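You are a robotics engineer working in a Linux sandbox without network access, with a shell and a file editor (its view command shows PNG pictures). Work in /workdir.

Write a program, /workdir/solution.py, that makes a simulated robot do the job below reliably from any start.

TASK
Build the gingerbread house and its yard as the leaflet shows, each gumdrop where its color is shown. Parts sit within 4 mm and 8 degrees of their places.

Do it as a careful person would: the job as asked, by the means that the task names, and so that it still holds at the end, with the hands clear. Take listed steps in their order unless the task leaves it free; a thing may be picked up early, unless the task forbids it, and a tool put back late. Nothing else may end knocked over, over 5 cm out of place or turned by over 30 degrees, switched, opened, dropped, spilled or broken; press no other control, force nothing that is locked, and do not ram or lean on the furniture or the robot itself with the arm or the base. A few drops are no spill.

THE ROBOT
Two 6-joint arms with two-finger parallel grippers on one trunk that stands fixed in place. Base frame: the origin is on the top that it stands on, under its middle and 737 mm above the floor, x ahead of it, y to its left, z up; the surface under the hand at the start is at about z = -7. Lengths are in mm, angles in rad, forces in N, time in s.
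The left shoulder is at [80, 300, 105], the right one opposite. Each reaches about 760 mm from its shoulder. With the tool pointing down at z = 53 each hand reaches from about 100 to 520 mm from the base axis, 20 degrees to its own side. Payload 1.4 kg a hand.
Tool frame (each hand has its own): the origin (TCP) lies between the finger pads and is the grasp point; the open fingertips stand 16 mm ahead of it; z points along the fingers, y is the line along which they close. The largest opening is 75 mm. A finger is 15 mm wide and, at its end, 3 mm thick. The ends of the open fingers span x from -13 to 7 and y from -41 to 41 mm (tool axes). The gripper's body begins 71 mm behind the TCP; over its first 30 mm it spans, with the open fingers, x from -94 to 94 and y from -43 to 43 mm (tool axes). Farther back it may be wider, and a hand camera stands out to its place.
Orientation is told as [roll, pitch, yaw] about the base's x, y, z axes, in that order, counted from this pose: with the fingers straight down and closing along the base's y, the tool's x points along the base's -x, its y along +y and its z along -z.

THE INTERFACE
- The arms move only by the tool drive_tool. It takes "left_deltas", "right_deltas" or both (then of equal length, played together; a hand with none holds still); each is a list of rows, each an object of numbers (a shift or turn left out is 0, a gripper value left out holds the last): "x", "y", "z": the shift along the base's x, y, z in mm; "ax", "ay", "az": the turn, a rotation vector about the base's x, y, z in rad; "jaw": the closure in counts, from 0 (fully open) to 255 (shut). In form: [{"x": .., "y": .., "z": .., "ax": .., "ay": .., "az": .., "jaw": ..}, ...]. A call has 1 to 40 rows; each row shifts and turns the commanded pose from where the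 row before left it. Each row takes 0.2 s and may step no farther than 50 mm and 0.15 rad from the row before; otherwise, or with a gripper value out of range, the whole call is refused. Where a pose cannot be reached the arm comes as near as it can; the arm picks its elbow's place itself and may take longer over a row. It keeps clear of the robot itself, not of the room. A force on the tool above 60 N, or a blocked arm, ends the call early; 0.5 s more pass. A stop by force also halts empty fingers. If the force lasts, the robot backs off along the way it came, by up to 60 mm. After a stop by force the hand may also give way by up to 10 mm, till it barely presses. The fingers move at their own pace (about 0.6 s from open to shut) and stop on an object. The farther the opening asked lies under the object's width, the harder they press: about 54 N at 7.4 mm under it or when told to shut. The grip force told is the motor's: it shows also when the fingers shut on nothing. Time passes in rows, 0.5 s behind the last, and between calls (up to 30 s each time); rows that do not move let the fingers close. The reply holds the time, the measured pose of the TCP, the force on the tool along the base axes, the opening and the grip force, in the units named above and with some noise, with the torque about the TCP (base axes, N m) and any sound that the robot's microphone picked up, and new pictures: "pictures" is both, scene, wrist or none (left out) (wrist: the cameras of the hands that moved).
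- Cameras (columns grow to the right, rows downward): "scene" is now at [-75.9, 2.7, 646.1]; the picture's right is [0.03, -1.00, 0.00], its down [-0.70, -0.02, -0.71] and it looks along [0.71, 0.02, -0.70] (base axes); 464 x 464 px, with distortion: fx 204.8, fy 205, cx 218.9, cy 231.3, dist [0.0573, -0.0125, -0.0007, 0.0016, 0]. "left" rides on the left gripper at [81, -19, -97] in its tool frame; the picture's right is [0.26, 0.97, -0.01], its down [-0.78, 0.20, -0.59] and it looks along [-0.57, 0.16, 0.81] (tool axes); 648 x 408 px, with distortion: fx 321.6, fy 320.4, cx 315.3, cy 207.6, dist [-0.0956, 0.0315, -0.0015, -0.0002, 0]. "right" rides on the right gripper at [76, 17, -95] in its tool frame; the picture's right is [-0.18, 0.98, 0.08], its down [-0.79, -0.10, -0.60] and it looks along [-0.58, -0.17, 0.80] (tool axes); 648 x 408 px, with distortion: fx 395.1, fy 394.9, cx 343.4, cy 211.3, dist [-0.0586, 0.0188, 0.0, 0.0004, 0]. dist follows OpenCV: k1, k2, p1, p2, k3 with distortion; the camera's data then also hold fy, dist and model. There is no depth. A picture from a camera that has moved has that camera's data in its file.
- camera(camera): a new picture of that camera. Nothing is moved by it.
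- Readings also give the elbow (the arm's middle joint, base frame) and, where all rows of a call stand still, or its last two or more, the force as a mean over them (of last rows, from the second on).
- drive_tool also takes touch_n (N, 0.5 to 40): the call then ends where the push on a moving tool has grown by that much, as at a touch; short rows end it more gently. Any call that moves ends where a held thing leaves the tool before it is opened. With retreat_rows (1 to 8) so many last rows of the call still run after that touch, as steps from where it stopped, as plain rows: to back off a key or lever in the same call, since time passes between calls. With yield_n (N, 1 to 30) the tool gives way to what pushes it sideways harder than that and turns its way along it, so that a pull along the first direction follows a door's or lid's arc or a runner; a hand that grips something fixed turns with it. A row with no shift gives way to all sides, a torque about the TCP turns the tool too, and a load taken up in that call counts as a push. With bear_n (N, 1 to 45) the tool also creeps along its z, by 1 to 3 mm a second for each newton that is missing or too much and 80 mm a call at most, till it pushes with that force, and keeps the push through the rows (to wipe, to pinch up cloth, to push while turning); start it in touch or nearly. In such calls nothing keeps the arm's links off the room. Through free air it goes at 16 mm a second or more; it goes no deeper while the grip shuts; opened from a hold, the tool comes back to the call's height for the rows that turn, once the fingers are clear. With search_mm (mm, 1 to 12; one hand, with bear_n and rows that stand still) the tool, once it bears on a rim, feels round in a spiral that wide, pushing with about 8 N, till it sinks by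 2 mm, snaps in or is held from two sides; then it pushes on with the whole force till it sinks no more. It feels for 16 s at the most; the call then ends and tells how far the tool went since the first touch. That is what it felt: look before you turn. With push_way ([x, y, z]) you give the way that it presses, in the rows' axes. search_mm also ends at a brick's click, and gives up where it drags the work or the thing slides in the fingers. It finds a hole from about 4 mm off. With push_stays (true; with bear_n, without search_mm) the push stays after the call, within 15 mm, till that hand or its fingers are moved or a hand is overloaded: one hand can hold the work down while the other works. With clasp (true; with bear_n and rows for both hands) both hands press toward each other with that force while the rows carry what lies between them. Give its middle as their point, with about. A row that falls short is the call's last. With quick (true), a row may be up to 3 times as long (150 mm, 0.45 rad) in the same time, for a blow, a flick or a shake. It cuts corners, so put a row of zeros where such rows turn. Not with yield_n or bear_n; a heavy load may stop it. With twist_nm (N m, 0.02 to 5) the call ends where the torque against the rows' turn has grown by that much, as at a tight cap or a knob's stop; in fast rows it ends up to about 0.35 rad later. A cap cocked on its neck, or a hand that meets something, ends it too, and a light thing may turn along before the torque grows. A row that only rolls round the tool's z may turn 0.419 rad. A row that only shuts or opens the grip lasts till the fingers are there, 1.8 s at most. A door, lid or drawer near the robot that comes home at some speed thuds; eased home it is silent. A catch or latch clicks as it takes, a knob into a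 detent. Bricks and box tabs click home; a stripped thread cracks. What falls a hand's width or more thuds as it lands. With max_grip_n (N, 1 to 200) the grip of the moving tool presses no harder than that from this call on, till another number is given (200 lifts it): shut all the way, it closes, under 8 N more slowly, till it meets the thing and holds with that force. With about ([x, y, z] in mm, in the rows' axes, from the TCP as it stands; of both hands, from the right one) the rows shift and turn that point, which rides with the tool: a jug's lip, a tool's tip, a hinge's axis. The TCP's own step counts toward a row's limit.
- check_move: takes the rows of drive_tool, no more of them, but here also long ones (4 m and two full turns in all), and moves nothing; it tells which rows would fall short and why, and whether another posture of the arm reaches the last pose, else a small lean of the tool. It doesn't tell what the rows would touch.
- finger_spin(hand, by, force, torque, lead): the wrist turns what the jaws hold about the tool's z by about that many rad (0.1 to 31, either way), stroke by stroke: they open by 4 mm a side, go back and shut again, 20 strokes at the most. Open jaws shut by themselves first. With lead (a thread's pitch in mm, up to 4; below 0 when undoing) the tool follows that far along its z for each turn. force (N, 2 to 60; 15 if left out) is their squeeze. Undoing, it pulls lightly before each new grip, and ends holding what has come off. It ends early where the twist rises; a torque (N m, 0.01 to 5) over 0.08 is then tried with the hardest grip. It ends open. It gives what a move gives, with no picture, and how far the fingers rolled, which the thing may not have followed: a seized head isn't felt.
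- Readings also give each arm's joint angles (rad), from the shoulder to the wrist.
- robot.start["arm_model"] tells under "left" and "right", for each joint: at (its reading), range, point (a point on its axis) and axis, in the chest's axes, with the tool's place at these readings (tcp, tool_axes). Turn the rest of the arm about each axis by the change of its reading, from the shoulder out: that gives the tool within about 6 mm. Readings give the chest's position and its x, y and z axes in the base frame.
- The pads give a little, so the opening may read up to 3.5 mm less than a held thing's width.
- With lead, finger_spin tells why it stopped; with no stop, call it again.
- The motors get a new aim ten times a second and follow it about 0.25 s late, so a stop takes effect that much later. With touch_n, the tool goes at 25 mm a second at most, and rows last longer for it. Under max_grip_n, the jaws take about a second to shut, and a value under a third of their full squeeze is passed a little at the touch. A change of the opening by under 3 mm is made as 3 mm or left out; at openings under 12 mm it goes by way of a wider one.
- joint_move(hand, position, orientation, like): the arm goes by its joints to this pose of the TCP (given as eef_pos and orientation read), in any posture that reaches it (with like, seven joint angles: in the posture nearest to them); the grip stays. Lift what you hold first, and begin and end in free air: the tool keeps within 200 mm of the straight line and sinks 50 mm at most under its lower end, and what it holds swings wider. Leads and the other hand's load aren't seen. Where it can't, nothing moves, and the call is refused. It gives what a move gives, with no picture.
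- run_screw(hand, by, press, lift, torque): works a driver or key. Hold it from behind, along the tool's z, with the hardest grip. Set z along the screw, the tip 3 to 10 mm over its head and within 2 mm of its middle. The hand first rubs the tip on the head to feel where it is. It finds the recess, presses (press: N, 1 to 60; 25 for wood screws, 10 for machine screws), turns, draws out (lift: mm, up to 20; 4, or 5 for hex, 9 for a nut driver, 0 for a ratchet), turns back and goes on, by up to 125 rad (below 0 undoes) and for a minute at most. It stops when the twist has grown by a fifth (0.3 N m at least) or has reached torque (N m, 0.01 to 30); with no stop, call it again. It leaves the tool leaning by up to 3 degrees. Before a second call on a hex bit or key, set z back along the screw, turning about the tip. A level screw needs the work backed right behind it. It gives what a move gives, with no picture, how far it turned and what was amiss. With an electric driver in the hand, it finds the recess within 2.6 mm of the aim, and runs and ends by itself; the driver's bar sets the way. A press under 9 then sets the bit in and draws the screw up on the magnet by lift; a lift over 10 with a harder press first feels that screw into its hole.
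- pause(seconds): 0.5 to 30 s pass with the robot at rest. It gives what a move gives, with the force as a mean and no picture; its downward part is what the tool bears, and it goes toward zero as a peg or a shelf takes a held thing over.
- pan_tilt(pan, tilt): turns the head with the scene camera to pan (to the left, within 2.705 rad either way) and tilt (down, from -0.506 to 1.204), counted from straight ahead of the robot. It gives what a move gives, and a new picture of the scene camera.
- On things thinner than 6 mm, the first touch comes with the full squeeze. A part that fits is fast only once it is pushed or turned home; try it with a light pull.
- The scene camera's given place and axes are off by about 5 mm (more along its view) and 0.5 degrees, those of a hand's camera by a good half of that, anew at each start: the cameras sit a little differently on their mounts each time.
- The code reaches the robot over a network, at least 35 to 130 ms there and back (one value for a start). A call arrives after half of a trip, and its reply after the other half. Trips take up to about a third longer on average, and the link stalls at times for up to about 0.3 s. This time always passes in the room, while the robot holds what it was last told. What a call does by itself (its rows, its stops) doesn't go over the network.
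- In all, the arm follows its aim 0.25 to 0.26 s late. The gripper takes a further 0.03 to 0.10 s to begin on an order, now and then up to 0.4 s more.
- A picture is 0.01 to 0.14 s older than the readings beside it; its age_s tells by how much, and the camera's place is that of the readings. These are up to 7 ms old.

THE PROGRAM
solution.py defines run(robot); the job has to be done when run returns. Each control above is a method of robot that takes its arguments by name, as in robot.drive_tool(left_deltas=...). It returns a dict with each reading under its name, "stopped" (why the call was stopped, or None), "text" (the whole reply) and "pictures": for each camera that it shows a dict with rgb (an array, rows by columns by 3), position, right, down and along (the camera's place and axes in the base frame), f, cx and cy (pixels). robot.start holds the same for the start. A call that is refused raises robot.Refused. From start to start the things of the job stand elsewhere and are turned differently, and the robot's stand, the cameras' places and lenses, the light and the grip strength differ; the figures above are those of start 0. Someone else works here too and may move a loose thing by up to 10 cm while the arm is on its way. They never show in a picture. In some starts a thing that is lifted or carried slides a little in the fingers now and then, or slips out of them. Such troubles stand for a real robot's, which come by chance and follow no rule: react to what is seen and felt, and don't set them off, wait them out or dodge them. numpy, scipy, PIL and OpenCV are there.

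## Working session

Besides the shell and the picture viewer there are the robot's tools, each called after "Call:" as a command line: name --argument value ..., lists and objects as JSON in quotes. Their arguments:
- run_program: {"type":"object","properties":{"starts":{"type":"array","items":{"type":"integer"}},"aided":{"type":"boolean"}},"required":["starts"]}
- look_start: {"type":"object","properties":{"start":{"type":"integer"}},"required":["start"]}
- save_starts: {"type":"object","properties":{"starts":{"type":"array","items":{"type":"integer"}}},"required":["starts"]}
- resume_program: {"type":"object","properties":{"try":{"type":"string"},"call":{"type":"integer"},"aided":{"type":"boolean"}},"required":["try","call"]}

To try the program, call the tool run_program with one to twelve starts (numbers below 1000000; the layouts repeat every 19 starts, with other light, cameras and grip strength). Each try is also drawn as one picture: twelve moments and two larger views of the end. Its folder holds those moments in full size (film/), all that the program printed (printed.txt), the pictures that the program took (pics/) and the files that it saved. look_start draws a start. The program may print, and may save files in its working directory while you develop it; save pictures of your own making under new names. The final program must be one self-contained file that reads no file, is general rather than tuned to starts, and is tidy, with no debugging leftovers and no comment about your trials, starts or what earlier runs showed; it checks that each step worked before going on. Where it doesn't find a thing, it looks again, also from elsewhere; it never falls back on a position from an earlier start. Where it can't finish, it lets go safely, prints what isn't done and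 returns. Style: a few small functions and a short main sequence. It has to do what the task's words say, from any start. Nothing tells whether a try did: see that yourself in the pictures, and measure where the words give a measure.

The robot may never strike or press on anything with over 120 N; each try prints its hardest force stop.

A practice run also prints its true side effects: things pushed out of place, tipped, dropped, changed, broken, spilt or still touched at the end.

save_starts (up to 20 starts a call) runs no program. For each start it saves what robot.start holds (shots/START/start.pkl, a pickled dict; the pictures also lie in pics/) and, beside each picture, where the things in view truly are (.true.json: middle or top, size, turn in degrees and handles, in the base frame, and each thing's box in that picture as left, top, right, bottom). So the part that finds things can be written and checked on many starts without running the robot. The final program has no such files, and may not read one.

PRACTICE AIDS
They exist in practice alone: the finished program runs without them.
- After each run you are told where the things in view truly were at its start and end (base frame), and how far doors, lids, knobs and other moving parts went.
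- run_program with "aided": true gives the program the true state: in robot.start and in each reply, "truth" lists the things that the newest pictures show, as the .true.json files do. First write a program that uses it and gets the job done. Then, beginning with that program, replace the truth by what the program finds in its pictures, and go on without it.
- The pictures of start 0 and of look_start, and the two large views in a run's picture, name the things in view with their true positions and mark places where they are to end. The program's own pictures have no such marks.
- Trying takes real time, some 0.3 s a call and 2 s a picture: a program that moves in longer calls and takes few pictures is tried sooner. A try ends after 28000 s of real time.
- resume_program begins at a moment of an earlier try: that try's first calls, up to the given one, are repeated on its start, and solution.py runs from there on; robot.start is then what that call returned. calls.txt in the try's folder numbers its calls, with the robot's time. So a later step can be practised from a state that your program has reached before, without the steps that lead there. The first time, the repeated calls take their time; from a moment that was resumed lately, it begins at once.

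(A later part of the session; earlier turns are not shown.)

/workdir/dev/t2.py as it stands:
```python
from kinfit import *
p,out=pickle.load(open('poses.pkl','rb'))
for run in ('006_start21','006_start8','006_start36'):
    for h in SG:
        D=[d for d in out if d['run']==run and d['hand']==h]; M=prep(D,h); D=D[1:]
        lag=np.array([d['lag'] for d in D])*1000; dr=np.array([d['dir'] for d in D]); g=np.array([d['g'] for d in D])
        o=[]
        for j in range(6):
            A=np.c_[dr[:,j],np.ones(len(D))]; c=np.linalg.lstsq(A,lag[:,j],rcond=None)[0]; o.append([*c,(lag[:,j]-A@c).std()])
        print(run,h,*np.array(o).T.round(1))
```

```bash
cd /workdir && cat src/45_find.py src/50_arm.py
```

```text
# ---------------------------------------------------------------- finding parts

RESTING, LOOSE = (3, 3, 1, 0.01, 0.01, 0.1), (3, 3, 3, 0.1, 0.1, 0.1)


def ground(points):
    """The height of the top that lies under each point."""
    heights = np.full(points.shape[:-1], TABLE_Z)
    for low, high in FIXTURES[1:3]:
        heights[((points > low) & (points < high))[..., :2].all(-1)] = high[2]
    return heights


def outline_evidence(view, thing, others):
    points, tangents, outward, colours = thing.shape.contour(carry(inv(thing.pose), view.eye)[0])
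    points, turn = carry(thing.pose, points), thing.pose[:3, :3].T
    shown = view.shows(points, [thing, *others])
    return edge_evidence(view, points[shown], tangents[shown] @ turn, outward[shown] @ turn, colours[shown])


def fit_edges(shape, frame, views, others, sigma, rounds=((5, 3, 2), (2, 1.4), (1, 0.8))):
    """The thing of this shape, near this pose, whose edges lie best on the pictures."""
    thing = Thing(shape, frame)
    for spreads in rounds:
        thing.fit = align([outline_evidence(view, thing, others) for view in views], pose(thing.middle), sigma, spreads)
        thing.pose = thing.fit.motion @ thing.pose
    return thing


class Search:
    """A search for one shape by its colours, in those parts of the views that other things don't explain."""

    def __init__(self, shape, views, others):
        self.shape, self.views, self.others = shape, views, others
        colours, self.layers = np.unique(shape.skin[:, 7], return_inverse=True)
        masks = [view.unexplained(others) for view in views]
        self.clues = [np.vstack([(view.colours[colour] - 0.501) * mask for colour in colours]) for view, mask in zip(views, masks)]

    def clues_at(self, index, pixels, layers):
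        height = len(self.views[index].free)
        return sample(self.clues[index], np.stack([pixels[..., 0], pixels[..., 1].clip(0, height - 1) + height * layers], -1))

    def rate(self, frames, count):
        """For each pose: the area that speaks for it less the area against it, and the area that is seen."""
        skin, areas = np.float32(self.shape.skin[:count]), np.zeros((2, len(frames)))
        middles = carry(frames, self.shape.middle)[:, 0]
        for index, view in enumerate(self.views):
            ways = unit(view.eye - middles)
            near = (ways @ view.pose[:3, 2] < -0.55) & (norm(view.eye - middles, axis=1) < 520)
            weights = (np.einsum("ni,nij->nj", ways[near], frames[near, :3, :3]) @ skin[:, 3:6].T).clip(0) * skin[:, 6]
            clues = self.clues_at(index, view.pixels(skin[:, :3], frames[near]), self.layers[:count])
            areas[:, near] += (weights * clues).sum(1), (weights * (clues != 0)).sum(1)
        return areas * len(self.shape.skin) / len(skin)

    def guesses(self, low, high, loose, count=5000):
        """Poses that put the shape where its colours show within a box."""
        spots = RANDOM.uniform(low, high, (int(np.prod(np.subtract(high, low)) / 250) + 2000, 3)).astype(np.float32)
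        spots = spots[(spots[:, 2] > ground(spots)) & (loose | (spots[:, 2] < ground(spots) + self.shape.high[2] + 10))]
        anchors = RANDOM.integers(len(self.layers), size=len(spots))
        votes = sum(self.clues_at(i, view.pixels(spots), self.layers[anchors]) for i, view in enumerate(self.views))
        votes = np.float64(votes).clip(1e-4, 2) ** 2
        chosen = RANDOM.choice(len(spots), count, p=votes / votes.sum())
        frames = turned(Z, RANDOM.uniform(0, 2 * np.pi, count)) @ RANDOM.choice(self.shape.stances, count)
        frames = pose(turn=RANDOM.normal(0, 1, (count, 3)) * RANDOM.choice((0.2, 1.5), (count, 1)) * loose) @ frames
        shifts = spots[chosen] - carry(frames, self.shape.skin[anchors[chosen], None, :3])[:, 0]
        if not loose:
            shifts[:, 2] = ground(shifts) + RANDOM.choice((0, 8.5), count)
        return pose(shifts) @ frames

    def climb(self, frames, loose, sizes, points):
        """The poses, bettered by ever smaller random steps about the shape's middle."""
        centre, rows = pose(self.shape.middle), np.arange(len(frames))
        for size in np.geomspace(*sizes):
            steps = RANDOM.normal(0, size, (len(frames), 16, 6)) * (RANDOM.random((len(frames), 16, 6)) < 0.6) * (1, 1, 0.4, loose, loose, 1)
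            steps[..., 3:] /= norm(self.shape.high - self.shape.middle)
            steps[:, 0] = 0
            tried = stepped(frames[:, None] @ centre, steps) @ inv(centre)
            frames = tried[rows, self.rate(tried.reshape(-1, 4, 4), points)[0].reshape(len(rows), -1).argmax(1)]
        return frames

    def best(self, frames, count, points):
        """So many of the best poses that differ clearly from each other."""
        balance, seen = self.rate(frames, points)
        frames, chosen = frames[np.argsort(-balance / np.sqrt(seen + 1))], []
        marks = np.c_[carry(frames, self.shape.middle)[:, 0] / norm(self.shape.high - self.shape.middle), frames[:, :3, 2]]
        while len(frames) and len(chosen) < count:
            chosen.append(frames[0])
            apart = norm(marks - marks[0], axis=1) > 0.3
            frames, marks = frames[apart], marks[apart]
        return np.array(chosen)

    def judge(self, frame, sigma):
        """The thing that is fitted from this pose on, with a measure of how well it fits."""
        middle = carry(frame, self.shape.middle)
        views = sorted(self.views, key=lambda view: norm(view.eye - middle)
                       / (0.1 + view.shows(carry(frame, self.shape.skin[:40, :3]), self.others).mean()))
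        thing = fit_edges(self.shape, frame, views[:4], self.others, sigma)
        (balance,), (seen,) = self.rate(thing.pose[None], 600)
        thing.match = balance / (0.5 * seen + 0.03 * self.shape.skin[:, 6].sum())
        thing.merit = thing.fit.quality + 0.4 * thing.match
        thing.sure = thing.fit.quality > 0.38 and thing.match > 0.05
        return thing

    def within(self, low, high, loose=False):
        """The thing that fits best within a box: in one of its stances or, if loose, in any pose."""
        points = int(1.5 * len(self.shape.skin) ** 0.5)
        frames = self.climb(self.best(self.guesses(low, high, loose), 30, points // 2), loose, (9, 3, 7), points)
        frames = self.climb(self.best(frames, 6, 4 * points), loose, (5, 0.7, 12), 4 * points)
        return max((self.judge(frame, LOOSE if loose else RESTING) for frame in self.best(frames, 4, 400)), key=lambda thing: thing.merit)


# ---------------------------------------------------------------- an arm

# Cross-sections of a finger in the tool's frame: z, the two ends in x, and the thickness.
FINGER = np.array([(16, 5, -8, 2.8), (0, 6, -23, 4.8), (-22, 7, -44, 11.5), (-36, 7.5, -62, 16.5),
                   (-48, 8, -92, 21), (-62, 8, -94, 23)])
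PALM = grid((4, -94), (-42, 42), (-63, -100))
PARKED = np.array([0.15, -0.3, -0.05, -0.3, 0, 0])


def finger_balls():
    """Balls (x, y, z, radius) that fill a finger whose pad lies at y = 0."""
    balls, z = [], 14.4
    while z > -62:
        rear, front, thickness = (np.interp(-z, -FINGER[:, 0], column) for column in FINGER.T[1:])
        radius = thickness / 2
        count = int((rear - front - thickness) / (radius + 2)) + 2
        balls += [(x, radius, z, radius) for x in np.linspace(rear - radius, front + radius, count)]
        z -= radius + 2.5
    return np.array(balls)


FINGER_BALLS = finger_balls()
LINK_BALLS = {1: grid([0], [0], np.arange(0, 265, 44), [42]),
              2: np.linspace((20, 0, 60, 44), (245, 0, 60, 44), 6),
              3: grid([0], [0], (-37, -74), [48]),
              6: np.r_[grid((-14, -34, -56, -76), (-26, -9, 9, 26), [-80], [21]), grid([-44], [0], (-112, -140), [34])]}


class Arm:
    """One arm: its calibration against the cake board, its readings and its moves."""

    def __init__(self, robot, side, cake_pose):
        self.robot, self.side, self.reply = robot, side, robot.start
        self.parked = PARKED * (1 if side == "left" else (-1, 1, 1, 1, 1, 1))
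        self.shoulder = pose(robot.start["chest position"] + robot.start["arm_model"][side]["point"][0] * (X + Y))
        self.aim = self.tool_reading()
        self.joints, self.play = self.joints_read(self.aim), 0.0
        self.given_mount = inv(self.aim) @ View(robot.start["pictures"][side]).reading
        self.given_base = inv(cake_pose @ turned(Y, 0.017))
        self.sightings, self.held, self.grip = [], None, np.eye(4)
        self.cast, self.wood_hue = np.zeros(3), 0.55
        self.adopt(np.zeros(7), np.zeros(18))

    def adopt(self, shared, own):
        """Take over the errors that both arms share (cake pose, scale) and its own (base, camera, joints)."""
        self.shared, self.own, self.per_mm, self.offsets = shared, own, 1 / (1 + shared[6]), own[12:]
        self.base = pose(shared[:3], shared[3:6]) @ self.given_base @ pose(own[:3], own[3:6]) @ self.shoulder
        self.mount = sized(self.given_mount @ pose(own[6:9], own[9:12]), self.per_mm)

    def tool_reading(self):
        turn = Rotation.from_euler("xyz", self.reply[self.side + "_orientation"]).as_rotvec()
        return pose(self.reply[self.side + "_eef_pos"], turn) @ FINGERS_DOWN

    def joints_read(self, reading):
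        return joint_angles(inv(self.shoulder) @ reading)[0]

    def frames(self, joints):
        """Where the joints and the tool truly are at these readings."""
        return sized(self.base @ link_frames(joints + self.offsets + sag(joints)), self.per_mm)

    def reach(self, tools):
        """About which readings put the tool at these poses, and the margin to the arm's limits there."""
        joints, margin = joint_angles(inv(self.base) @ sized(tools, 1 / self.per_mm))
        joints = joints - self.offsets
        limits = np.minimum(joints - JOINT_RANGE[0], JOINT_RANGE[1] - joints).min(-1)
        return joints, np.minimum(np.minimum(margin + 0.1, limits), joints[..., 2] + 1.1)

    def joints_for(self, tools):
        joints = self.reach(tools)[0]
        return joints - sag(joints)

    def balls(self, joints, opening):
        """Centres and radii of balls that fill the arm."""
        frames, finger = self.frames(joints), FINGER_BALLS + (0, opening / 2, 0, 0)
        camera = np.linspace((*(self.mount[:3, 3] - 14 * self.mount[:3, 2]) / self.per_mm, 25), (0, 0, -115, 10), 4)
        groups = {**LINK_BALLS, 6: np.r_[LINK_BALLS[6], camera, finger, finger * (1, -1, 1, 1)]}
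        centres = [carry(frames[..., link, :, :], balls[:, :3] * self.per_mm) for link, balls in groups.items()]
        return np.concatenate(centres, -2), np.vstack(list(groups.values()))[:, 3] * self.per_mm

    def hulls(self):
        """Corners of convex bodies that make up the hand and the forearm as they stand now."""
        frames = self.frames(self.true_joints)
        for side in (1, -1):
            sections = [grid(ends, side * (self.opening / 2 + np.array([0, thick])), [z]) for z, *ends, thick in FINGER]
            yield from (carry(frames[6], np.r_[pair] * self.per_mm) for pair in zip(sections, sections[1:]))
        yield carry(frames[6], PALM * self.per_mm)
        for link, balls in LINK_BALLS.items():
            yield from (carry(frames[link], ball[:3] + ball[3] * unit(grid(*[(-1, 0, 1)] * 3))) for ball in balls if ball[3] > 30)

    @property
    def true_joints(self):
        return self.joints - self.play * np.eye(6)[0]

    @property
    def tool(self):
        return self.frames(self.true_joints)[6]

    @property
    def opening(self):
        return self.reply[self.side + "_opening"]

    def note(self, reading):
        joints = self.joints_read(reading)
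        self.play = np.clip(self.play + joints[0] - self.joints[0], -SHOULDER_PLAY, SHOULDER_PLAY)
        self.joints = joints

    def add_sighting(self, view, information):
        doubt = inv(information / 2 + 1e-6 * np.eye(6)) + np.diag([0.3] * 3 + [0.001] * 3) ** 2
        self.sightings.append((view.joints, view.pose, np.linalg.cholesky(inv(doubt)).T))

    def misfits(self):
        """By how many standard deviations the calibration misses each measured camera pose."""
        if not self.sightings:
            return np.zeros(0)
        joints, measured, roots = map(np.array, zip(*self.sightings))
        return np.einsum("nij,nj->ni", roots, twist(inv(measured) @ self.frames(joints)[:, 6] @ self.mount)).ravel()

    def picture(self):
        view = View(self.robot.camera(camera=self.side)["pictures"][self.side])
        self.note(view.reading @ inv(self.given_mount))
        view.arm, view.joints, view.pose = self, self.true_joints, self.tool @ self.mount
        view.cast, view.wood_hue = self.cast, self.wood_hue
        return view

    def send(self, rows, **options):
        """Play rows of drive_tool; False if the arm was stopped or fell short."""
        for first in range(0, len(rows), 40):
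            self.reply = self.robot.drive_tool(**{self.side + "_deltas": rows[first:first + 40]}, **options)
            self.note(self.tool_reading())
            if self.reply["stopped"] or "out of reach" in self.reply["text"] or "short by" in self.reply["text"]:
                self.aim = self.tool_reading()
                return False
        return True

    def follow(self, path):
        """Drive through a path of joint readings, one row for each."""
        aims = np.r_[[self.aim], self.shoulder @ link_frames(path)[:, 6]]
        self.aim = aims[-1]
        steps = step_between(aims[:-1], aims[1:])
        return self.send([dict(zip(("x", "y", "z", "ax", "ay", "az"), map(float, step))) for step in steps] + [{}])

    def trim(self, share):
        """Make up in later moves for a share of what the arm now lies off its aim."""
        self.aim = stepped(self.aim, share * step_between(self.aim, self.shoulder @ link_frames(self.true_joints)[6]))

    def swing_through(self, stops, pace=1.0):
        """Go through these readings along straight lines in joint space, easing in and out of each."""
        path = [self.joints_read(self.aim)]
        for stop in stops:
            tools = link_frames(np.linspace(path[-1], stop, 13))[:, 6]
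            steps = step_between(tools[:-1], tools[1:]) * 12
            rows = int(max(norm(steps[:, :3], axis=1).max() / 29, norm(steps[:, 3:], axis=1).max() / 0.09) / pace) + 2
            path.extend(path[-1] + np.outer(0.5 - 0.5 * np.cos(np.pi * np.arange(1, rows + 1) / rows), stop - path[-1]))
        return self.follow(np.array(path[1:]))

    def slide_to(self, tool, stride=8.0):
        """Take the tool to a pose along a straight line."""
        start = self.frames(self.joints_read(self.aim))[6]
        step = step_between(start, tool)
        rows = int(max(norm(step[:3]) / stride, norm(step[3:]) / 0.06)) + 1
        return self.follow(self.joints_for(stepped(start, np.linspace(0, step, rows + 1)[1:])))

    def set_jaws(self, opening, force=20):
        return self.send([{"jaw": float(np.clip(255 * (1 - opening / 75), 0, 255))}], max_grip_n=force)


SHARED_SIGMA = np.r_[[15] * 3, 0.01, 0.01, 0.05, 0.04]
OWN_SIGMA = np.r_[10, 6, 4, [0.005] * 3, [3] * 3, [0.005] * 3, 0.015, 0.01, 0.015, [0.04] * 3]


def calibrate(arms):
    """Fit the cake's pose, the kit's scale and both arms' errors to the camera poses measured so far."""
    def misfit(errors):
        for arm, own in zip(arms, errors[7:].reshape(2, -1)):
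            arm.adopt(errors[:7], own)
        return np.concatenate([arm.misfits() for arm in arms])

    errors, sigma = np.r_[arms[0].shared, arms[0].own, arms[1].own], np.r_[SHARED_SIGMA, OWN_SIGMA, OWN_SIGMA]
    for _ in range(2):
        now = misfit(errors)
        slopes = np.transpose([misfit(errors + step) - now for step in np.diag(sigma * 1e-3)]) / (sigma * 1e-3)
        wanted, weights = slopes @ errors - now, np.ones(len(now))
        for _ in range(6):
            errors = solve(slopes, wanted, weights, sigma)[0]
            weights = (1 / (1 + ((slopes @ errors - wanted).reshape(-1, 6) ** 2).mean(1) / 3)).repeat(6)
    return np.sqrt((misfit(errors).reshape(-1, 6) ** 2).mean(1))
```

```bash
cd /workdir && cat src/60_bench.py src/65_survey.py
```

```text
# ---------------------------------------------------------------- moving about and looking

def viewpoints(count=12000):
    """Ways to look at a point: the hand's turn, the point's direction from the camera, a factor on the distance."""
    pitch, side, roll, farther = RANDOM.uniform((-1.5, -1.1, -2, -0.3), (0.4, 1.1, 2, 0.5), (count, 4)).T
    spots = RANDOM.choice(unit(grid((-0.38, 0.38), [-0.16], [1])), count)
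    return turned(Y, pitch) @ turned(X, side) @ turned(Z, roll) @ FINGERS_DOWN, spots, np.exp(farther)


HAND_TURNS, SPOTS, FARTHER = viewpoints()
WAYS = (turned(Z, 2.4 * np.arange(150)) @ turned(Y, np.arccos(np.linspace(-1, 0, 150))))[:, :3, 2]


class Bench:
    """The two arms and all that is known to stand round them."""

    def __init__(self, robot):
        cake_pose = find_cake(View(robot.start["pictures"]["scene"]))
        self.arms = [Arm(robot, side, cake_pose) for side in ("left", "right")]
        self.parts = []
        self.room = [Thing(Block(low, high), inv(cake_pose)) for low, high in ROOM]
        self.fixtures = [Thing(Block(low, high)) for low, high in FIXTURES + RACKS]
        self.fixtures += [Thing(Balls(beads[:, :3] + (beads[0, 4] - beads[0, 3]) * Z, beads[:, 3])) for beads in BEADS]
        self.unexplored = [Thing(Block((-150, 125, -20), (200, 480, 100))), Thing(Block((-200, -520, -20), (220, 0, 35)))]
        self.leaflet = Thing(Block((-3, -240, -20), (150, 250, 330)), LEAFLET)

    def other(self, arm):
        return self.arms[arm is self.arms[0]]

    def body(self, arm, joints, opening=None):
        """Balls that fill the arm and what it holds."""
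        centres, radii = arm.balls(joints, arm.opening if opening is None else opening)
        if arm.held:
            load = carry(arm.frames(joints)[..., 6, :, :] @ arm.grip, arm.held.shape.skin[:150, :3])
            return np.concatenate([centres, load], -2), np.pad(radii, (0, load.shape[-2]), constant_values=2)
        return centres, radii

    def obstacles(self, arm):
        """All that this arm has to keep clear of."""
        other = self.other(arm)
        loose = [part for part in self.parts if part is not arm.held and part is not other.held]
        return (self.room + self.fixtures + self.unexplored + loose
                + [self.leaflet, Thing(Balls(*self.body(other, other.joints)))])

    def gaps(self, arm, joints, opening=None):
        """How near the arm comes to anything, itself included, at each of these readings."""
        centres, radii = self.body(arm, joints, opening)
        to_itself = norm(centres[..., 15:37, None, :] - centres[..., None, :7, :], axis=-1) - radii[15:37, None] - radii[:7]
        return np.minimum(clearance(self.obstacles(arm), centres[..., 3:, :], radii[3:]), to_itself.min((-1, -2)))

    def route(self, arm, goal):
        """The stops of a short way to these readings that keeps clear of everything."""
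        start, rng = arm.joints_read(arm.aim), np.random.default_rng(0)
        shares = grid(*[(0, 0.15, 0.35, 0.65, 1)] * 2)[:, :, None]
        shares = np.r_[shares, rng.uniform(0, 1, (150, 2, 1))]
        ends = np.array([start, goal])
        stops = ends + shares * ((0, -0.2, -0.25, -0.3, 0, 0) - ends) * (0, 1, 1, 1, 0.5, 0)
        stops[25:] += rng.normal(0, 0.15, stops[25:].shape)
        stops = stops.clip(*JOINT_RANGE + [[0.02], [-0.02]])
        for index in np.argsort(shares.sum((1, 2)) + (np.arange(len(shares)) >= 25) * 2, kind="stable"):
            way = np.r_[[start], stops[index][shares[index, :, 0] > 0], [goal]]
            path = np.vstack([np.linspace(a, b, int(abs(b - a).max() / 0.03) + 3) for a, b in zip(way, way[1:])])
            gaps, spots = self.gaps(arm, path), arm.frames(path)[:, 6, :3, 3]
            needed = (gaps[[0, -1]] - 2 + 0.1 * cdist(spots, spots[[0, -1]])).min(1).clip(max=16)
            if (gaps >= needed).all():
                return way[1:]
        raise Trouble(f"the {arm.side} arm has no free way")

    def travel(self, arm, goal):
        for _ in range(2):
            if arm.swing_through(self.route(arm, goal), 0.6 if arm.held else 1):
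                return arm.trim(0.3)
        raise Trouble(f"the {arm.side} arm was stopped on its way")

    def picture(self, arm):
        view = arm.picture()
        for corners in itertools.chain(*(each.hulls() for each in self.arms)):
            view.cover(corners)
        return view

    def viewpoint(self, arm, point, distance, dislike):
        """The readings, and their cost, from which to look at a point; dislike is a cost for each of the ways."""
        turns = turned(Z, np.arctan2(*(point - arm.base[:3, 3] * arm.per_mm)[1::-1])) @ HAND_TURNS
        cameras = turns @ arm.mount
        ways = np.einsum("nij,nj->ni", cameras[:, :3, :3], SPOTS)
        joints, margin = arm.reach(pose(point - ways * distance * FARTHER[:, None] - cameras[:, :3, 3]) @ turns)
        costs = (dislike[(ways @ WAYS.T).argmax(1)] + abs(np.log(FARTHER))
                 + 0.03 * abs(joints - arm.joints).sum(1) + barred(margin < 0.06))
        best, cost = cheapest(costs, lambda chosen: barred(self.gaps(arm, joints[chosen]) < 20))
        if best is None:
            raise Trouble(f"the {arm.side} arm has no place to look from")
        return joints[best], cost

    def look(self, arm, point, distance, dislike):
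        self.travel(arm, self.viewpoint(arm, point, distance, dislike)[0])
        return self.picture(arm)

    def park(self, arm):
        if abs(arm.joints - arm.parked).max() > 0.1:
            self.travel(arm, arm.parked)

    def nearest_arm(self, point):
        """The arm that stands nearest to a point, with the other one out of its way."""
        arm = min(self.arms, key=lambda each: norm(each.base[:3, 3] * each.per_mm - point))
        self.park(self.other(arm))
        return arm


# ---------------------------------------------------------------- getting to know the bench

# The hand's pitch, lean and roll, and the camera's least distance from the cake board.
CALIBRATION_POSES = ((-0.2, 0, 0, 310), (-0.5, 0, 0.3, 290), (-0.45, -0.45, 1.4, 270), (-0.5, 0.45, -1.4, 270),
                     (-0.3, 0.3, -0.7, 190), (-0.1, 0, 0, 190), (-0.4, -0.2, 0.9, 190), (-0.5, -0.1, -1.7, 190),
                     (-0.5, 0.1, 1.7, 190))
AREA = np.array([(-240, -560, TABLE_Z), (260, 500, 110)])
FLOOR = grid(np.arange(-190, 221, 25), np.arange(-500, 451, 25), [5])


def learn_colours(arm, views):
    """Take the camera's colour cast from the icing, and then the hue of the wood."""
    def seen(points):
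        return np.vstack([sample(view.log, view.pixels(points[view.shows(points)])) for view in views])

    points = grid(np.arange(-110, 171, 7), np.arange(-400, 401, 7), [0])
    icing = seen(points[ground(points) == 0])
    arm.cast = np.median(icing - icing.mean(1, keepdims=True), 0)
    red, green, blue = np.exp(seen(points[ground(points) < 0] + WOOD_Z * Z) - arm.cast).T
    arm.wood_hue = float(np.median(((red - green) / (green - blue).clip(1))[green - blue > 20])) - 0.02


def calibrate_arm(bench, arm):
    """Look at the cake board's beads in many postures, and fit the arm's errors to what is seen."""
    ahead, views = unit(-arm.base[:3, 3] * (X + Y)), []
    for index, (pitch, lean, roll, nearest) in enumerate(CALIBRATION_POSES):
        turn = turned(Z, np.arctan2(ahead[1], ahead[0])) @ turned(Y, pitch) @ turned(X, lean) @ turned(Z, roll) @ FINGERS_DOWN
        point = -10 * X if nearest > 200 else -45 * X + 40 * np.cross(Z, ahead) * (-1) ** index
        reaches = np.outer(np.arange(nearest, 500, 10), unit(Z - 0.2 * Y))
        joints, margin = arm.reach(pose(point - carry(turn @ arm.mount, reaches)) @ turn)
        usable = (margin > 0.03) & (bench.gaps(arm, joints) > 24)
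        if usable.any():
            bench.travel(arm, joints[usable.argmax()])
            views.append(bench.picture(arm))
            fit = locate_camera(views[-1], [], ((60, 3), (16, 2), (5, 1))[len(arm.sightings) > 3:], [6] * 3 + [0.06] * 3)
            if fit.quality > 0.4:
                arm.add_sighting(views[-1], fit.information)
                calibrate(bench.arms)
    bench.park(arm)
    if len(arm.sightings) < 4:
        raise Trouble(f"the {arm.side} camera can't make out the cake board")
    learn_colours(arm, views)


def fresh_slant(point, views):
    """A cost for each way of looking at a point, low for slanting ways from which it hasn't been seen."""
    earlier = [unit(point - view.eye) for view in views if view.shows(point[None])[0]]
    return 2 * abs(WAYS[:, 2] + 0.8) + sum(np.exp(5 * (WAYS @ way - 1)) for way in earlier)


def hiddenness(thing, others):
    """A cost for each way of looking at a thing, low where much of it shows."""
    skin = thing.shape.skin[:40]
    points = np.tile(carry(thing.pose, skin[:, :3]), (len(WAYS), 1))
    shown = ((-WAYS @ thing.pose[:3, :3] @ skin[:, 3:6].T).clip(0) * skin[:, 6]).ravel()
    for other in others:
        rows = np.flatnonzero(shown)
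        shown[rows] *= ~other.hides(points[rows], points[rows] - 200 * WAYS[rows // len(skin)])
    areas = shown.reshape(len(WAYS), -1).sum(1)
    return -np.log(areas / (areas.max() + 1e-6) + 0.05)


def look_at(bench, thing, others, views, arm=None):
    """One more picture of a thing, from a side that the views haven't shown."""
    distance = 150 + 1.3 * norm(thing.shape.high - thing.shape.middle)
    dislike = fresh_slant(thing.middle, views) + hiddenness(thing, others + bench.fixtures[1:3])
    return bench.look(arm or bench.nearest_arm(thing.middle), thing.middle, distance, dislike)


def explore(bench, views, interest):
    """One more picture of that part of the floor which is of interest and has been seen least."""
    seen = sum(view.shows(FLOOR, bench.parts) * ramp(norm(FLOOR - view.eye, axis=1), 520, 380) for view in views)
    point = FLOOR[(np.exp(-(cdist(FLOOR, FLOOR) / 110) ** 2) @ (interest * 0.3 ** seen)).argmax()]
    return bench.look(bench.nearest_arm(point), point, 300, fresh_slant(point, views) - 0.4 * abs(WAYS[:, 0]))


def find_parts(bench, interest, looks):
    """Look round till all parts of the kit are known."""
    views, doubtful = [], []
    for attempt in range(7):
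        for thing in doubtful[:3]:
            views.append(look_at(bench, thing, bench.parts, views))
        for _ in range(looks if attempt == 0 else 2):
            views.append(explore(bench, views, interest))
        doubtful = []
        for index, kind in enumerate(KIT):
            for loose in (False, False, True)[:2 + (attempt > 0)]:
                if sum(part.shape is kind for part in bench.parts) == KIT[:index].count(kind):
                    thing = Search(kind, views[-18:], bench.parts).within(*AREA, loose)
                    if thing.sure:
                        bench.parts.append(thing)
                    doubtful = [each for each in doubtful if each.shape is not kind] + [thing] * (not thing.sure)
        if not doubtful:
            return
    raise Trouble("can't find the " + ", ".join(thing.shape.name for thing in doubtful))


def refind(part, views, others, reach):
    """The best fit for a part in new views, within a reach of where it was."""
    search = Search(part.shape, views, others)
    corners = carry(part.pose, part.shape.skin[:200, :3])
    box = corners.min(0) - reach, corners.max(0) + reach
    best = max(search.judge(part.pose, RESTING), search.within(*box), key=lambda thing: thing.merit)
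    loose = search.judge(best.pose, LOOSE) if best.sure else search.within(*box, loose=True)
    tilted = loose.pose[2, :3] @ best.pose[2, :3] < np.cos(0.06)
    return loose if tilted and loose.merit > best.merit + 0.03 else best


def inspect(bench, part):
    """Measure a part from close by; False if it isn't there."""
    others, views = [each for each in bench.parts if each is not part], []
    for count in (2, 1):
        for _ in range(count):
            views.append(look_at(bench, part, others, views))
        found = refind(part, views, others, 30)
        if found.sure:
            part.pose, part.fit, part.match = found.pose, found.fit, found.match
            return True
    return False


def read_leaflet(bench):
    """The colours of the gumdrops' places, as the leaflet's view from above shows them."""
    hues = {RED: 0.35, YELLOW: 1.35, GREEN: 2.2, PURPLE: -0.6}
    spots = carry(LEAFLET, grid([0], np.arange(-190, 0, 0.5), np.arange(10, 70, 0.5)))
    middle, views = spots.mean(0), []
    for _ in range(5):
        views.append(bench.look(bench.nearest_arm(middle), middle, 230, fresh_slant(middle, views) - 2 * WAYS @ LEAFLET[:3, 0]))
        view = views[-1]
        red, green, blue = np.exp(sample(view.log, view.pixels(spots)) - view.cast).T * view.shows(spots)
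        chroma = cv2.blur(np.c_[red - green, green - blue].reshape(380, 120, 2), (5, 5)) @ (1, 1j)
        dots = {colour: np.float32(abs(chroma) * ramp(abs(np.angle(chroma * np.exp(-1j * hue))), 0.75, 0.25))
                for colour, hue in hues.items()}
        places = np.int32((0.59 * (GUMDROPS_AT - GUMDROPS_AT.mean(0))).round())
        scores = {order: np.min([np.roll(cv2.dilate(dots[colour], np.ones((5, 5))), -place, (1, 0))
                                 for colour, place in zip(order, places)], 0).max() for order in itertools.permutations(hues)}
        second, best = sorted(scores, key=scores.get)[-2:]
        print("leaflet", best, scores[best], scores[second])
        if scores[best] > 2 * scores[second] + 4:
            return best
    raise Trouble("can't read the gumdrops' colours in the leaflet")


def survey(robot):
    """Calibrate the arms and find all parts."""
    bench = Bench(robot)
    for arm in bench.arms:
        arm.swing_through([arm.joints + (0, -0.35, 0.1, -0.15, 0, 0), arm.parked])
        arm.set_jaws(0)
    for arm in bench.arms:
        calibrate_arm(bench, arm)
    find_parts(bench, np.ones(len(FLOOR)), 12)
    bench.unexplored = []
    return bench
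```

```bash
cd /workdir && cat dev/off.py && cat tmp/ref.py && cat exp/rec.py exp/common.py exp/e6.py
```

```text
import sys,pickle,time
sys.path[:0]=['/workdir/dev','/workdir/tmp']
import sol
from sol import *
from mont import mont
np.set_printoptions(precision=2,suppress=True,linewidth=200)
def offarms(start):
    st=pickle.load(open(f'/workdir/shots/{start}/start.pkl','rb')) if isinstance(start,int) else start
    r=SimpleNamespace(start=st); cp=find_cake(View(st['pictures']['scene']))
    return [Arm(r,s,cp) for s in ('left','right')]
def load(run):
    D=pickle.load(open(f'/workdir/runs/{run}/shots.pkl','rb')); S,st,cal=D[:3]
    B=Bench(SimpleNamespace(start=st))
    for a,(sh,own,sg) in zip(B.arms,cal):
        a.adopt(sh,own); a.sightings=sg; a.reply=dict(a.reply)
    if len(D)>3:
        for a,c in zip(B.arms,D[3]): a.cast,a.wood_hue=c
        B.parts=parts_of(D[4])
    B.D=D
    def V(i):
        s=S[i]; a=B.arms[s['side']=='right']; o=B.other(a)
        a.robot.camera=lambda camera:{'pictures':{camera:s['picture']}}
        a.reply[a.side+'_opening']=s['opening']; o.reply[o.side+'_opening']=s['oopen']; o.joints=s['ojoints']; o.play=a.play=0
        a.note=lambda r:None; a.joints=s['joints']
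        return B.picture(a)
    return B,S,V
def tagged(S,tag,side=None): return [i for i,s in enumerate(S) if s['tag']==tag and side in (None,s['side'])]
from grid import grid as G
def rect(v,F,x0,x1,y0,y1,k,z=0,step=5,lab=10,gam=.7):
    """plane x-y of frame F, y up"""
    xs=np.arange(x0,x1,1/k); ys=np.arange(y1,y0,-1/k)
    P=np.stack(np.broadcast_arrays(xs[None,:],ys[:,None],float(z)),-1)
    px=v.pixels(P.reshape(-1,3),F).reshape(P.shape[:2]+(2,))
    im=cv2.remap(v.rgb,np.float32(px),None,cv2.INTER_CUBIC)
    im=np.uint8(255*(im/255)**gam)
    return G(im,x0,y1,k,step,1,-1,lab) if step else im
UP=np.eye(4)[:,[1,2,0,3]]
NAMES={'gable':GABLE,'wall':WALL,'fence':FENCE,'tree':TREE,'roof':ROOF,'ridge':RIDGE,'chimney':CHIMNEY,'pumpkin':PUMPKIN,'red':GUMDROPS[RED],'yellow':GUMDROPS[YELLOW],'green':GUMDROPS[GREEN],'purple':GUMDROPS[PURPLE]}
def nameof(t): return next(k for k,v in NAMES.items() if v is t.shape)
def truths(S):
    T={}
    for s in S:
        for t in s['truth'] or []: T[(t['name'],tuple(t['centre']))]=t
    return list(T.values())
def draw(v,things,k=1,occl=True,col=(0,255,255)):
    im=cv2.resize(np.uint8(255*(v.rgb/255)**.7),None,fx=k,fy=k,interpolation=cv2.INTER_CUBIC)
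    for t in things:
        p=carry(t.pose,t.shape.contour(carry(inv(t.pose),v.eye)[0])[0])
        p=p[v.shows(p,things if occl else [t])]
        px=np.int32((v.pixels(p)+.5)*k); im[px[:,1],px[:,0]]=col
    return im
def base2world(B):
    a=B.arms[0]; C=inv(pose(a.shared[:3],a.shared[3:6])@a.given_base)
    bs=[inv(x.base@inv(x.shoulder)) for x in B.arms]
    return pose(np.mean([b[:3,3] for b in bs],0),Z*np.mean([np.arctan2(b[1,0],b[0,0]) for b in bs]))
def truething(t,B,dz=0):
    C=base2world(B); k=B.arms[0].per_mm
    name=next(n for n in NAMES if n in t['name'].split()); sh=NAMES[name]
    c=carry(inv(C),[t['centre']])[0]*k+dz*Z; yaw=np.radians(t['yaw'])-twist(C)[5]-(np.pi/2 if name in('gable','wall','fence','tree') else 0)
    return Thing(sh,pose(c,yaw*Z)@turned(X,np.radians(t['tilt']))@pose(-sh.middle))
def truethings(B,S):
    T=[t for t in truths(S) if any(n in t['name'].split() for n in NAMES)]
    dz=WOOD_Z-np.median([truething(t,B).pose[2,3] for t in T if t['size'][1]<7])
    return [truething(t,B,dz) for t in T]
def casts(S,V):
    out={}
    for side in ('left','right'):
        W=[]
        for i in tagged(S,'cake',side)[2:]:
            v=V(i); p=grid(np.arange(-100,100,10),np.arange(-120,120,10),[0]); p=p[v.shows(p)]
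            W.append(np.median(sample(v.log,v.pixels(p)),0))
        W=np.array(W); out[side]=np.median(W-W.mean(1,keepdims=True),0)
    return out
def views_of(S,V,tag='survey'):
    c=casts(S,V); vs=[V(i) for i in tagged(S,tag)]
    H={}
    for side in c:
        o=[]
        for i in tagged(S,'cake',side):
            v=V(i); p=grid(np.arange(-115,180,8),np.arange(-410,411,8),[-8]); p=p[(abs(p[:,1])>140)|(p[:,0]>125)]; p=p[v.shows(p)]
            k=np.exp(sample(v.log,v.pixels(p))-c[side]); o+=list((k[:,0]-k[:,1])/(k[:,1]-k[:,2]))
        H[side]=np.median(o)-.02
    for v in vs: v.cast=c[v.arm.side]; v.wood_hue=float(H[v.arm.side])
    return vs
PAL={GINGER:(150,80,20),WHITE:(255,255,255),RED:(255,0,0),YELLOW:(255,255,0),GREEN:(0,255,0),PURPLE:(200,0,255),ORANGE:(255,140,0),CHOCOLATE:(0,80,255),WAFER:(255,150,200)}
def classes(v):
    ks=[RED,GREEN,PURPLE,YELLOW,ORANGE,WAFER,WHITE,CHOCOLATE,GINGER]; M=np.stack([v.colours[k] for k in ks]); 
    return np.uint8(np.array([PAL[k] for k in ks])[M.argmax(0)]*(M.max(0)*v.free)[...,None])

def tilt(t): return np.degrees(np.arccos(np.clip(t.pose[2,2],-1,1)))
def report(found,T):
    near=lambda t:min([x for x in T if x.shape is t.shape],key=lambda x:norm(x.middle-t.middle),default=t)
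    A=np.array([t.middle for t in found]); D=np.array([near(t).middle-t.middle for t in found]); k=norm(D,axis=1)<25
    M=np.c_[np.ones(len(A)),A[:,1]]; D=D-M@np.linalg.lstsq(M[k],D[k],rcond=None)[0]; out=[]
    for t,d in zip(found,norm(D,axis=1)):
        tt=near(t); bad=d>4.5 or abs(tilt(t)-tilt(tt))>10
        out.append(f"{'**' if bad else ''}{nameof(t)} d{d:.0f} q{t.fit.quality:.2f} m{t.match:.2f}"+(f" t{tilt(t):.0f}/{tilt(tt):.0f}" if tilt(t)>3 or tilt(tt)>3 else ''))
    return out
def crops(vs,p,n=4,r=45,k=2,things=()):
    out=[]
    for v in sorted([v for v in vs if v.shows(np.array([p],float))[0]],key=lambda v:norm(v.eye-p))[:n]:
        c=v.pixels(np.array([p],float))[0]
        out+=[cv2.getRectSubPix(draw(v,things,k),(2*r*k,2*r*k),tuple(map(float,c*k))),cv2.resize(cv2.getRectSubPix(classes(v),(2*r,2*r),tuple(map(float,c))),None,fx=k,fy=k)]
    return out+[np.zeros((2*r*k,2*r*k,3),np.uint8)]*(2*n-len(out))

def parts_of(L): return [Thing(next(k for k in KIT if k.name==n),p) for n,p in L]
# reference poses for a run, seeded by truth
import sys,time,os; sys.path.insert(0,'dev')
from off import *
def reference(run,B,S,vs):
    f=f'/workdir/runs/{run}/ref.pkl'
    if not os.path.exists(f):
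        T=truethings(B,S); A=[];D=[]
        for t in T:
            if t.shape in (WALL,GABLE,*GUMDROPS.values()):
                x=Search(t.shape,vs,[]).within(t.middle-30,t.middle+30)
                if x.sure and norm(x.middle-t.middle)<20: A.append(t.middle); D.append(x.middle-t.middle)
        A=np.array(A);D=np.array(D); M=np.c_[np.ones(len(A)),A[:,1]]; w=np.ones(len(A))
        for _ in range(8):
            c=np.linalg.lstsq(M*w[:,None],D*w[:,None],rcond=None)[0]; w=1/(1+norm(M@c-D,axis=1))
        for t in T: t.pose=pose((c[0]+c[1]*t.middle[1])*(1,1,0))@t.pose
        for t in T:
            o=[x for x in T if x is not t]; s=Search(t.shape,vs,o); t.pose=s.judge(s.judge(t.pose,RESTING).pose,RESTING).pose
        pickle.dump([(nameof(t),t.pose) for t in T],open(f,'wb'))
    return [Thing(NAMES[n],p) for n,p in pickle.load(open(f,'rb'))]
def off(a,b):
    return abs(b.shape.distance(carry(inv(b.pose)@a.pose,a.shape.skin[:200,:3]))).max()
if __name__=='__main__':
  N=int(sys.argv[1])
  for run in sys.argv[2:]:
    B,S,V=load(run); vs=views_of(S,V)[:int(os.environ.get('NV',99))]; T=reference(run,B,S,vs); t0=time.time(); bad=[]; n=0
    for rep in range(N):
        found=[]
        for sh in KIT:
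            left=[x for x in T if x.shape is sh and x not in found]
            if not left: continue
            t=Search(sh,vs,found).within(*AREA); tt=min(left,key=lambda x:norm(x.middle-t.middle)); found.append(tt); n+=1
            e=max(off(t,tt)-2,norm(t.middle-tt.middle))
            if e>4 or not t.sure: bad.append(f"{'FALSE ' if t.sure else ''}{sh.name} e{e:.0f} q{t.fit.quality:.2f} m{t.match:.2f}")
    print(run,f'{(time.time()-t0)/n:.2f}s {len(bad)}/{n}','; '.join(sorted(bad)))


import pickle as _pk, time as _time
class Rec:
    """records all replies for offline work"""
    def __init__(s, robot):
        s._r=robot; s.start=robot.start; s.Refused=robot.Refused; s.log=[('start',{},robot.start)]; s.notes=[]
    def __getattr__(s,name):
        def f(**kw):
            r=getattr(s._r,name)(**kw); s.log.append((name,kw,r)); return r
        return f
    def truth(s):
        return next((r['truth'] for _,_,r in reversed(s.log) if r.get('truth')),None)
np.set_printoptions(precision=2,suppress=True,linewidth=170)
SHOTS=[]; TAG=['cake']; BENCH=None
def _wrap(name,tag):
    f=globals()[name]
    def g(*a,**k):
        old=TAG[0]; TAG[0]=tag(*a) if callable(tag) else tag
        try: return f(*a,**k)
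        finally: TAG[0]=old
    globals()[name]=g
_wrap('find_parts','survey'); _wrap('read_leaflet','leaflet'); _wrap('inspect',lambda b,p,*a:'inspect '+p.shape.name)
_bi=Bench.__init__
def _b(s,r):
    global BENCH
    BENCH=s; _bi(s,r)
Bench.__init__=_b
_pic=Arm.picture
def _p(arm):
    v=_pic(arm); r=arm.robot.log[-1][2]; o=BENCH.other(arm)
    SHOTS.append(dict(tag=TAG[0],call=len(arm.robot.log)-1,side=arm.side,picture=r['pictures'][arm.side],pose=v.pose,opening=arm.opening,truth=r.get('truth'),joints=v.joints,ojoints=o.true_joints,oopen=o.opening,parts=[(p.shape.name,p.pose) for p in BENCH.parts]))
    v.index=len(SHOTS)-1
    return v
Arm.picture=_p
def run(robot):
    robot=Rec(robot)
    try: main(robot)
    finally:
        print('calls',len(robot.log),'pictures',len(SHOTS),'cpu',round(_time.process_time()))
        _pk.dump((SHOTS,robot.start,[(a.shared,a.own,a.sightings) for a in BENCH.arms],[(a.cast,a.wood_hue) for a in BENCH.arms],[(p.shape.name,p.pose) for p in BENCH.parts]),open('shots.pkl','wb'))
_send=Arm.send
def _s(arm,rows,**kw):
    ok=_send(arm,rows,**kw)
    if not ok: print('  STOP',len(arm.robot.log)-1,arm.side,arm.reply['stopped'],[l[:230] for l in arm.reply['text'].split('\n') if not l.startswith(('left_','right_','chest','head','time','truth')) and 'joints allow' not in l])
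    return ok
Arm.send=_s
def main(robot):
    B=Bench(robot)
    for arm in B.arms:
        arm.swing_through([arm.joints + (0, -0.35, 0.1, -0.15, 0, 0), arm.parked]); arm.set_jaws(0)
    for arm in B.arms: calibrate_arm(B,arm)
    TAG[0]='survey'; views=[]
    for _ in range(14): views.append(explore(B,views,np.ones(len(FLOOR))))
    read_leaflet(B)
    T={(t['name'],tuple(t['centre'])):t for s in SHOTS for t in s['truth'] or []}.values()
    bs=[inv(x.base@inv(x.shoulder)) for x in B.arms]
    C=pose(np.mean([b[:3,3] for b in bs],0),Z*np.mean([np.arctan2(b[1,0],b[0,0]) for b in bs]))
    for t in T:
        k=next((k for k in KIT if t['name'].endswith(k.name)),None)
        if k: B.parts.append(Thing(k,pose(carry(inv(C),t['centre'])[0]*B.arms[0].per_mm,(np.radians(t['yaw'])-twist(C)[5]-np.pi/2*(t['size'][1]<7))*Z)@turned(X,np.radians(t['tilt']))@pose(-k.middle)))
    for p in sorted(B.parts,key=lambda p:p.middle[1]):
        TAG[0]='inspect '+p.shape.name; vs=[]
        for _ in range(2): vs.append(look_at(B,p,[o for o in B.parts if o is not p],vs)); SHOTS[-1]['at']=p.middle
    print([len(a.sightings) for a in B.arms],calibrate(B.arms).max())
```

```bash
cd /workdir && ls runs | tr '\n' ' '; ls runs/016_start56; cat tmp/t2.py | head -60; df -h . | tail -1
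```

```text
002_start1 003_start1 004_start8 006_start21 006_start36 006_start8 007_start21 008_start22 009_start22 010_start22 010_start8 011_start22 012_start22 013_start0 013_start22 013_start36 013_start6 013_start8 013_start9 014_start22 015_start39 015_start40 015_start42 015_start43 016_start45 016_start48 016_start49 016_start50 016_start51 016_start52 016_start53 016_start54 016_start56 calls.txt
film
film.png
pics
printed.txt
shots.pkl
solution.py
import sys,time; sys.path.insert(0,'dev')
from off import *
ALL=pickle.load(open('tmp/true13.pkl','rb'))
CN='GINGER WHITE RED YELLOW GREEN PURPLE ORANGE CHOC WAFER WOOD TABLE door pane treegreen'.split()
D=[]
for st in ALL:
    B,S,V=load(f'013_start{st}'); T=[Thing(NAMES[n],p) for n,p in ALL[st]]
    for side in ('left','right'):
        W=[]
        for i in tagged(S,'cake',side)[2:]:
            v=V(i); p=grid(np.arange(-100,100,10),np.arange(-120,120,10),[0]); p=p[v.shows(p)]
            W.append(np.median(sample(v.log,v.pixels(p)),0))
        W=np.array(W); w=np.median(W-W.mean(1,keepdims=True),0); print(st,side,w,(W-W.mean(1,keepdims=True)).std(0),np.exp(W.mean(1)).round())
        for i in tagged(S,'survey',side):
            v=V(i)
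            for t in T:
                if (side=='left')!=(t.middle[1]>60) or t.pose[2,2]<.9: continue
                sk=t.shape.skin; p=carry(t.pose,sk[:,:3]); fac=(sk[:,3:6]@t.pose[:3,:3].T*unit(v.eye-p)).sum(1)
                k=(fac>.55); k[k]=v.shows(p[k],T); c=sk[k,7].astype(int)
                if nameof(t) in('gable','wall','tree'): c=np.where(c==RED,11,np.where(c==YELLOW,12,np.where(c==GREEN,13,c)))
                D.append(np.c_[sample(v.log,v.pixels(p[k]))-w,c,c*0+st,c*0+(side=='right')])
            rng=np.random.default_rng(i)
            for c,p in ((9,rng.uniform((-115,140,-8),(180,410,-8),(600,3))*(1,1 if side=='left' else -1,1)),(10,np.r_[rng.uniform((-115,440,-20),(180,490,-20),(150,3)),rng.uniform((-170,0,-20),(-135,490,-20),(150,3))]*(1,1 if side=='left' else -1,1))):
                p=p[v.shows(p,T)]; D.append(table(sample(v.log,v.pixels(p))-w,c,st,side=='right'))
D=np.vstack(D); np.save('tmp/col.npy',D)
for c,n in enumerate(CN):
    d=D[D[:,3]==c]; f=np.c_[d[:,0]-d[:,1],d[:,1]-d[:,2],d[:,:3].max(1)]
    print(n,len(d),*np.percentile(f,[10,50,90],axis=0).T)
/dev/vda        252G  3.4G   78G   5% /
```

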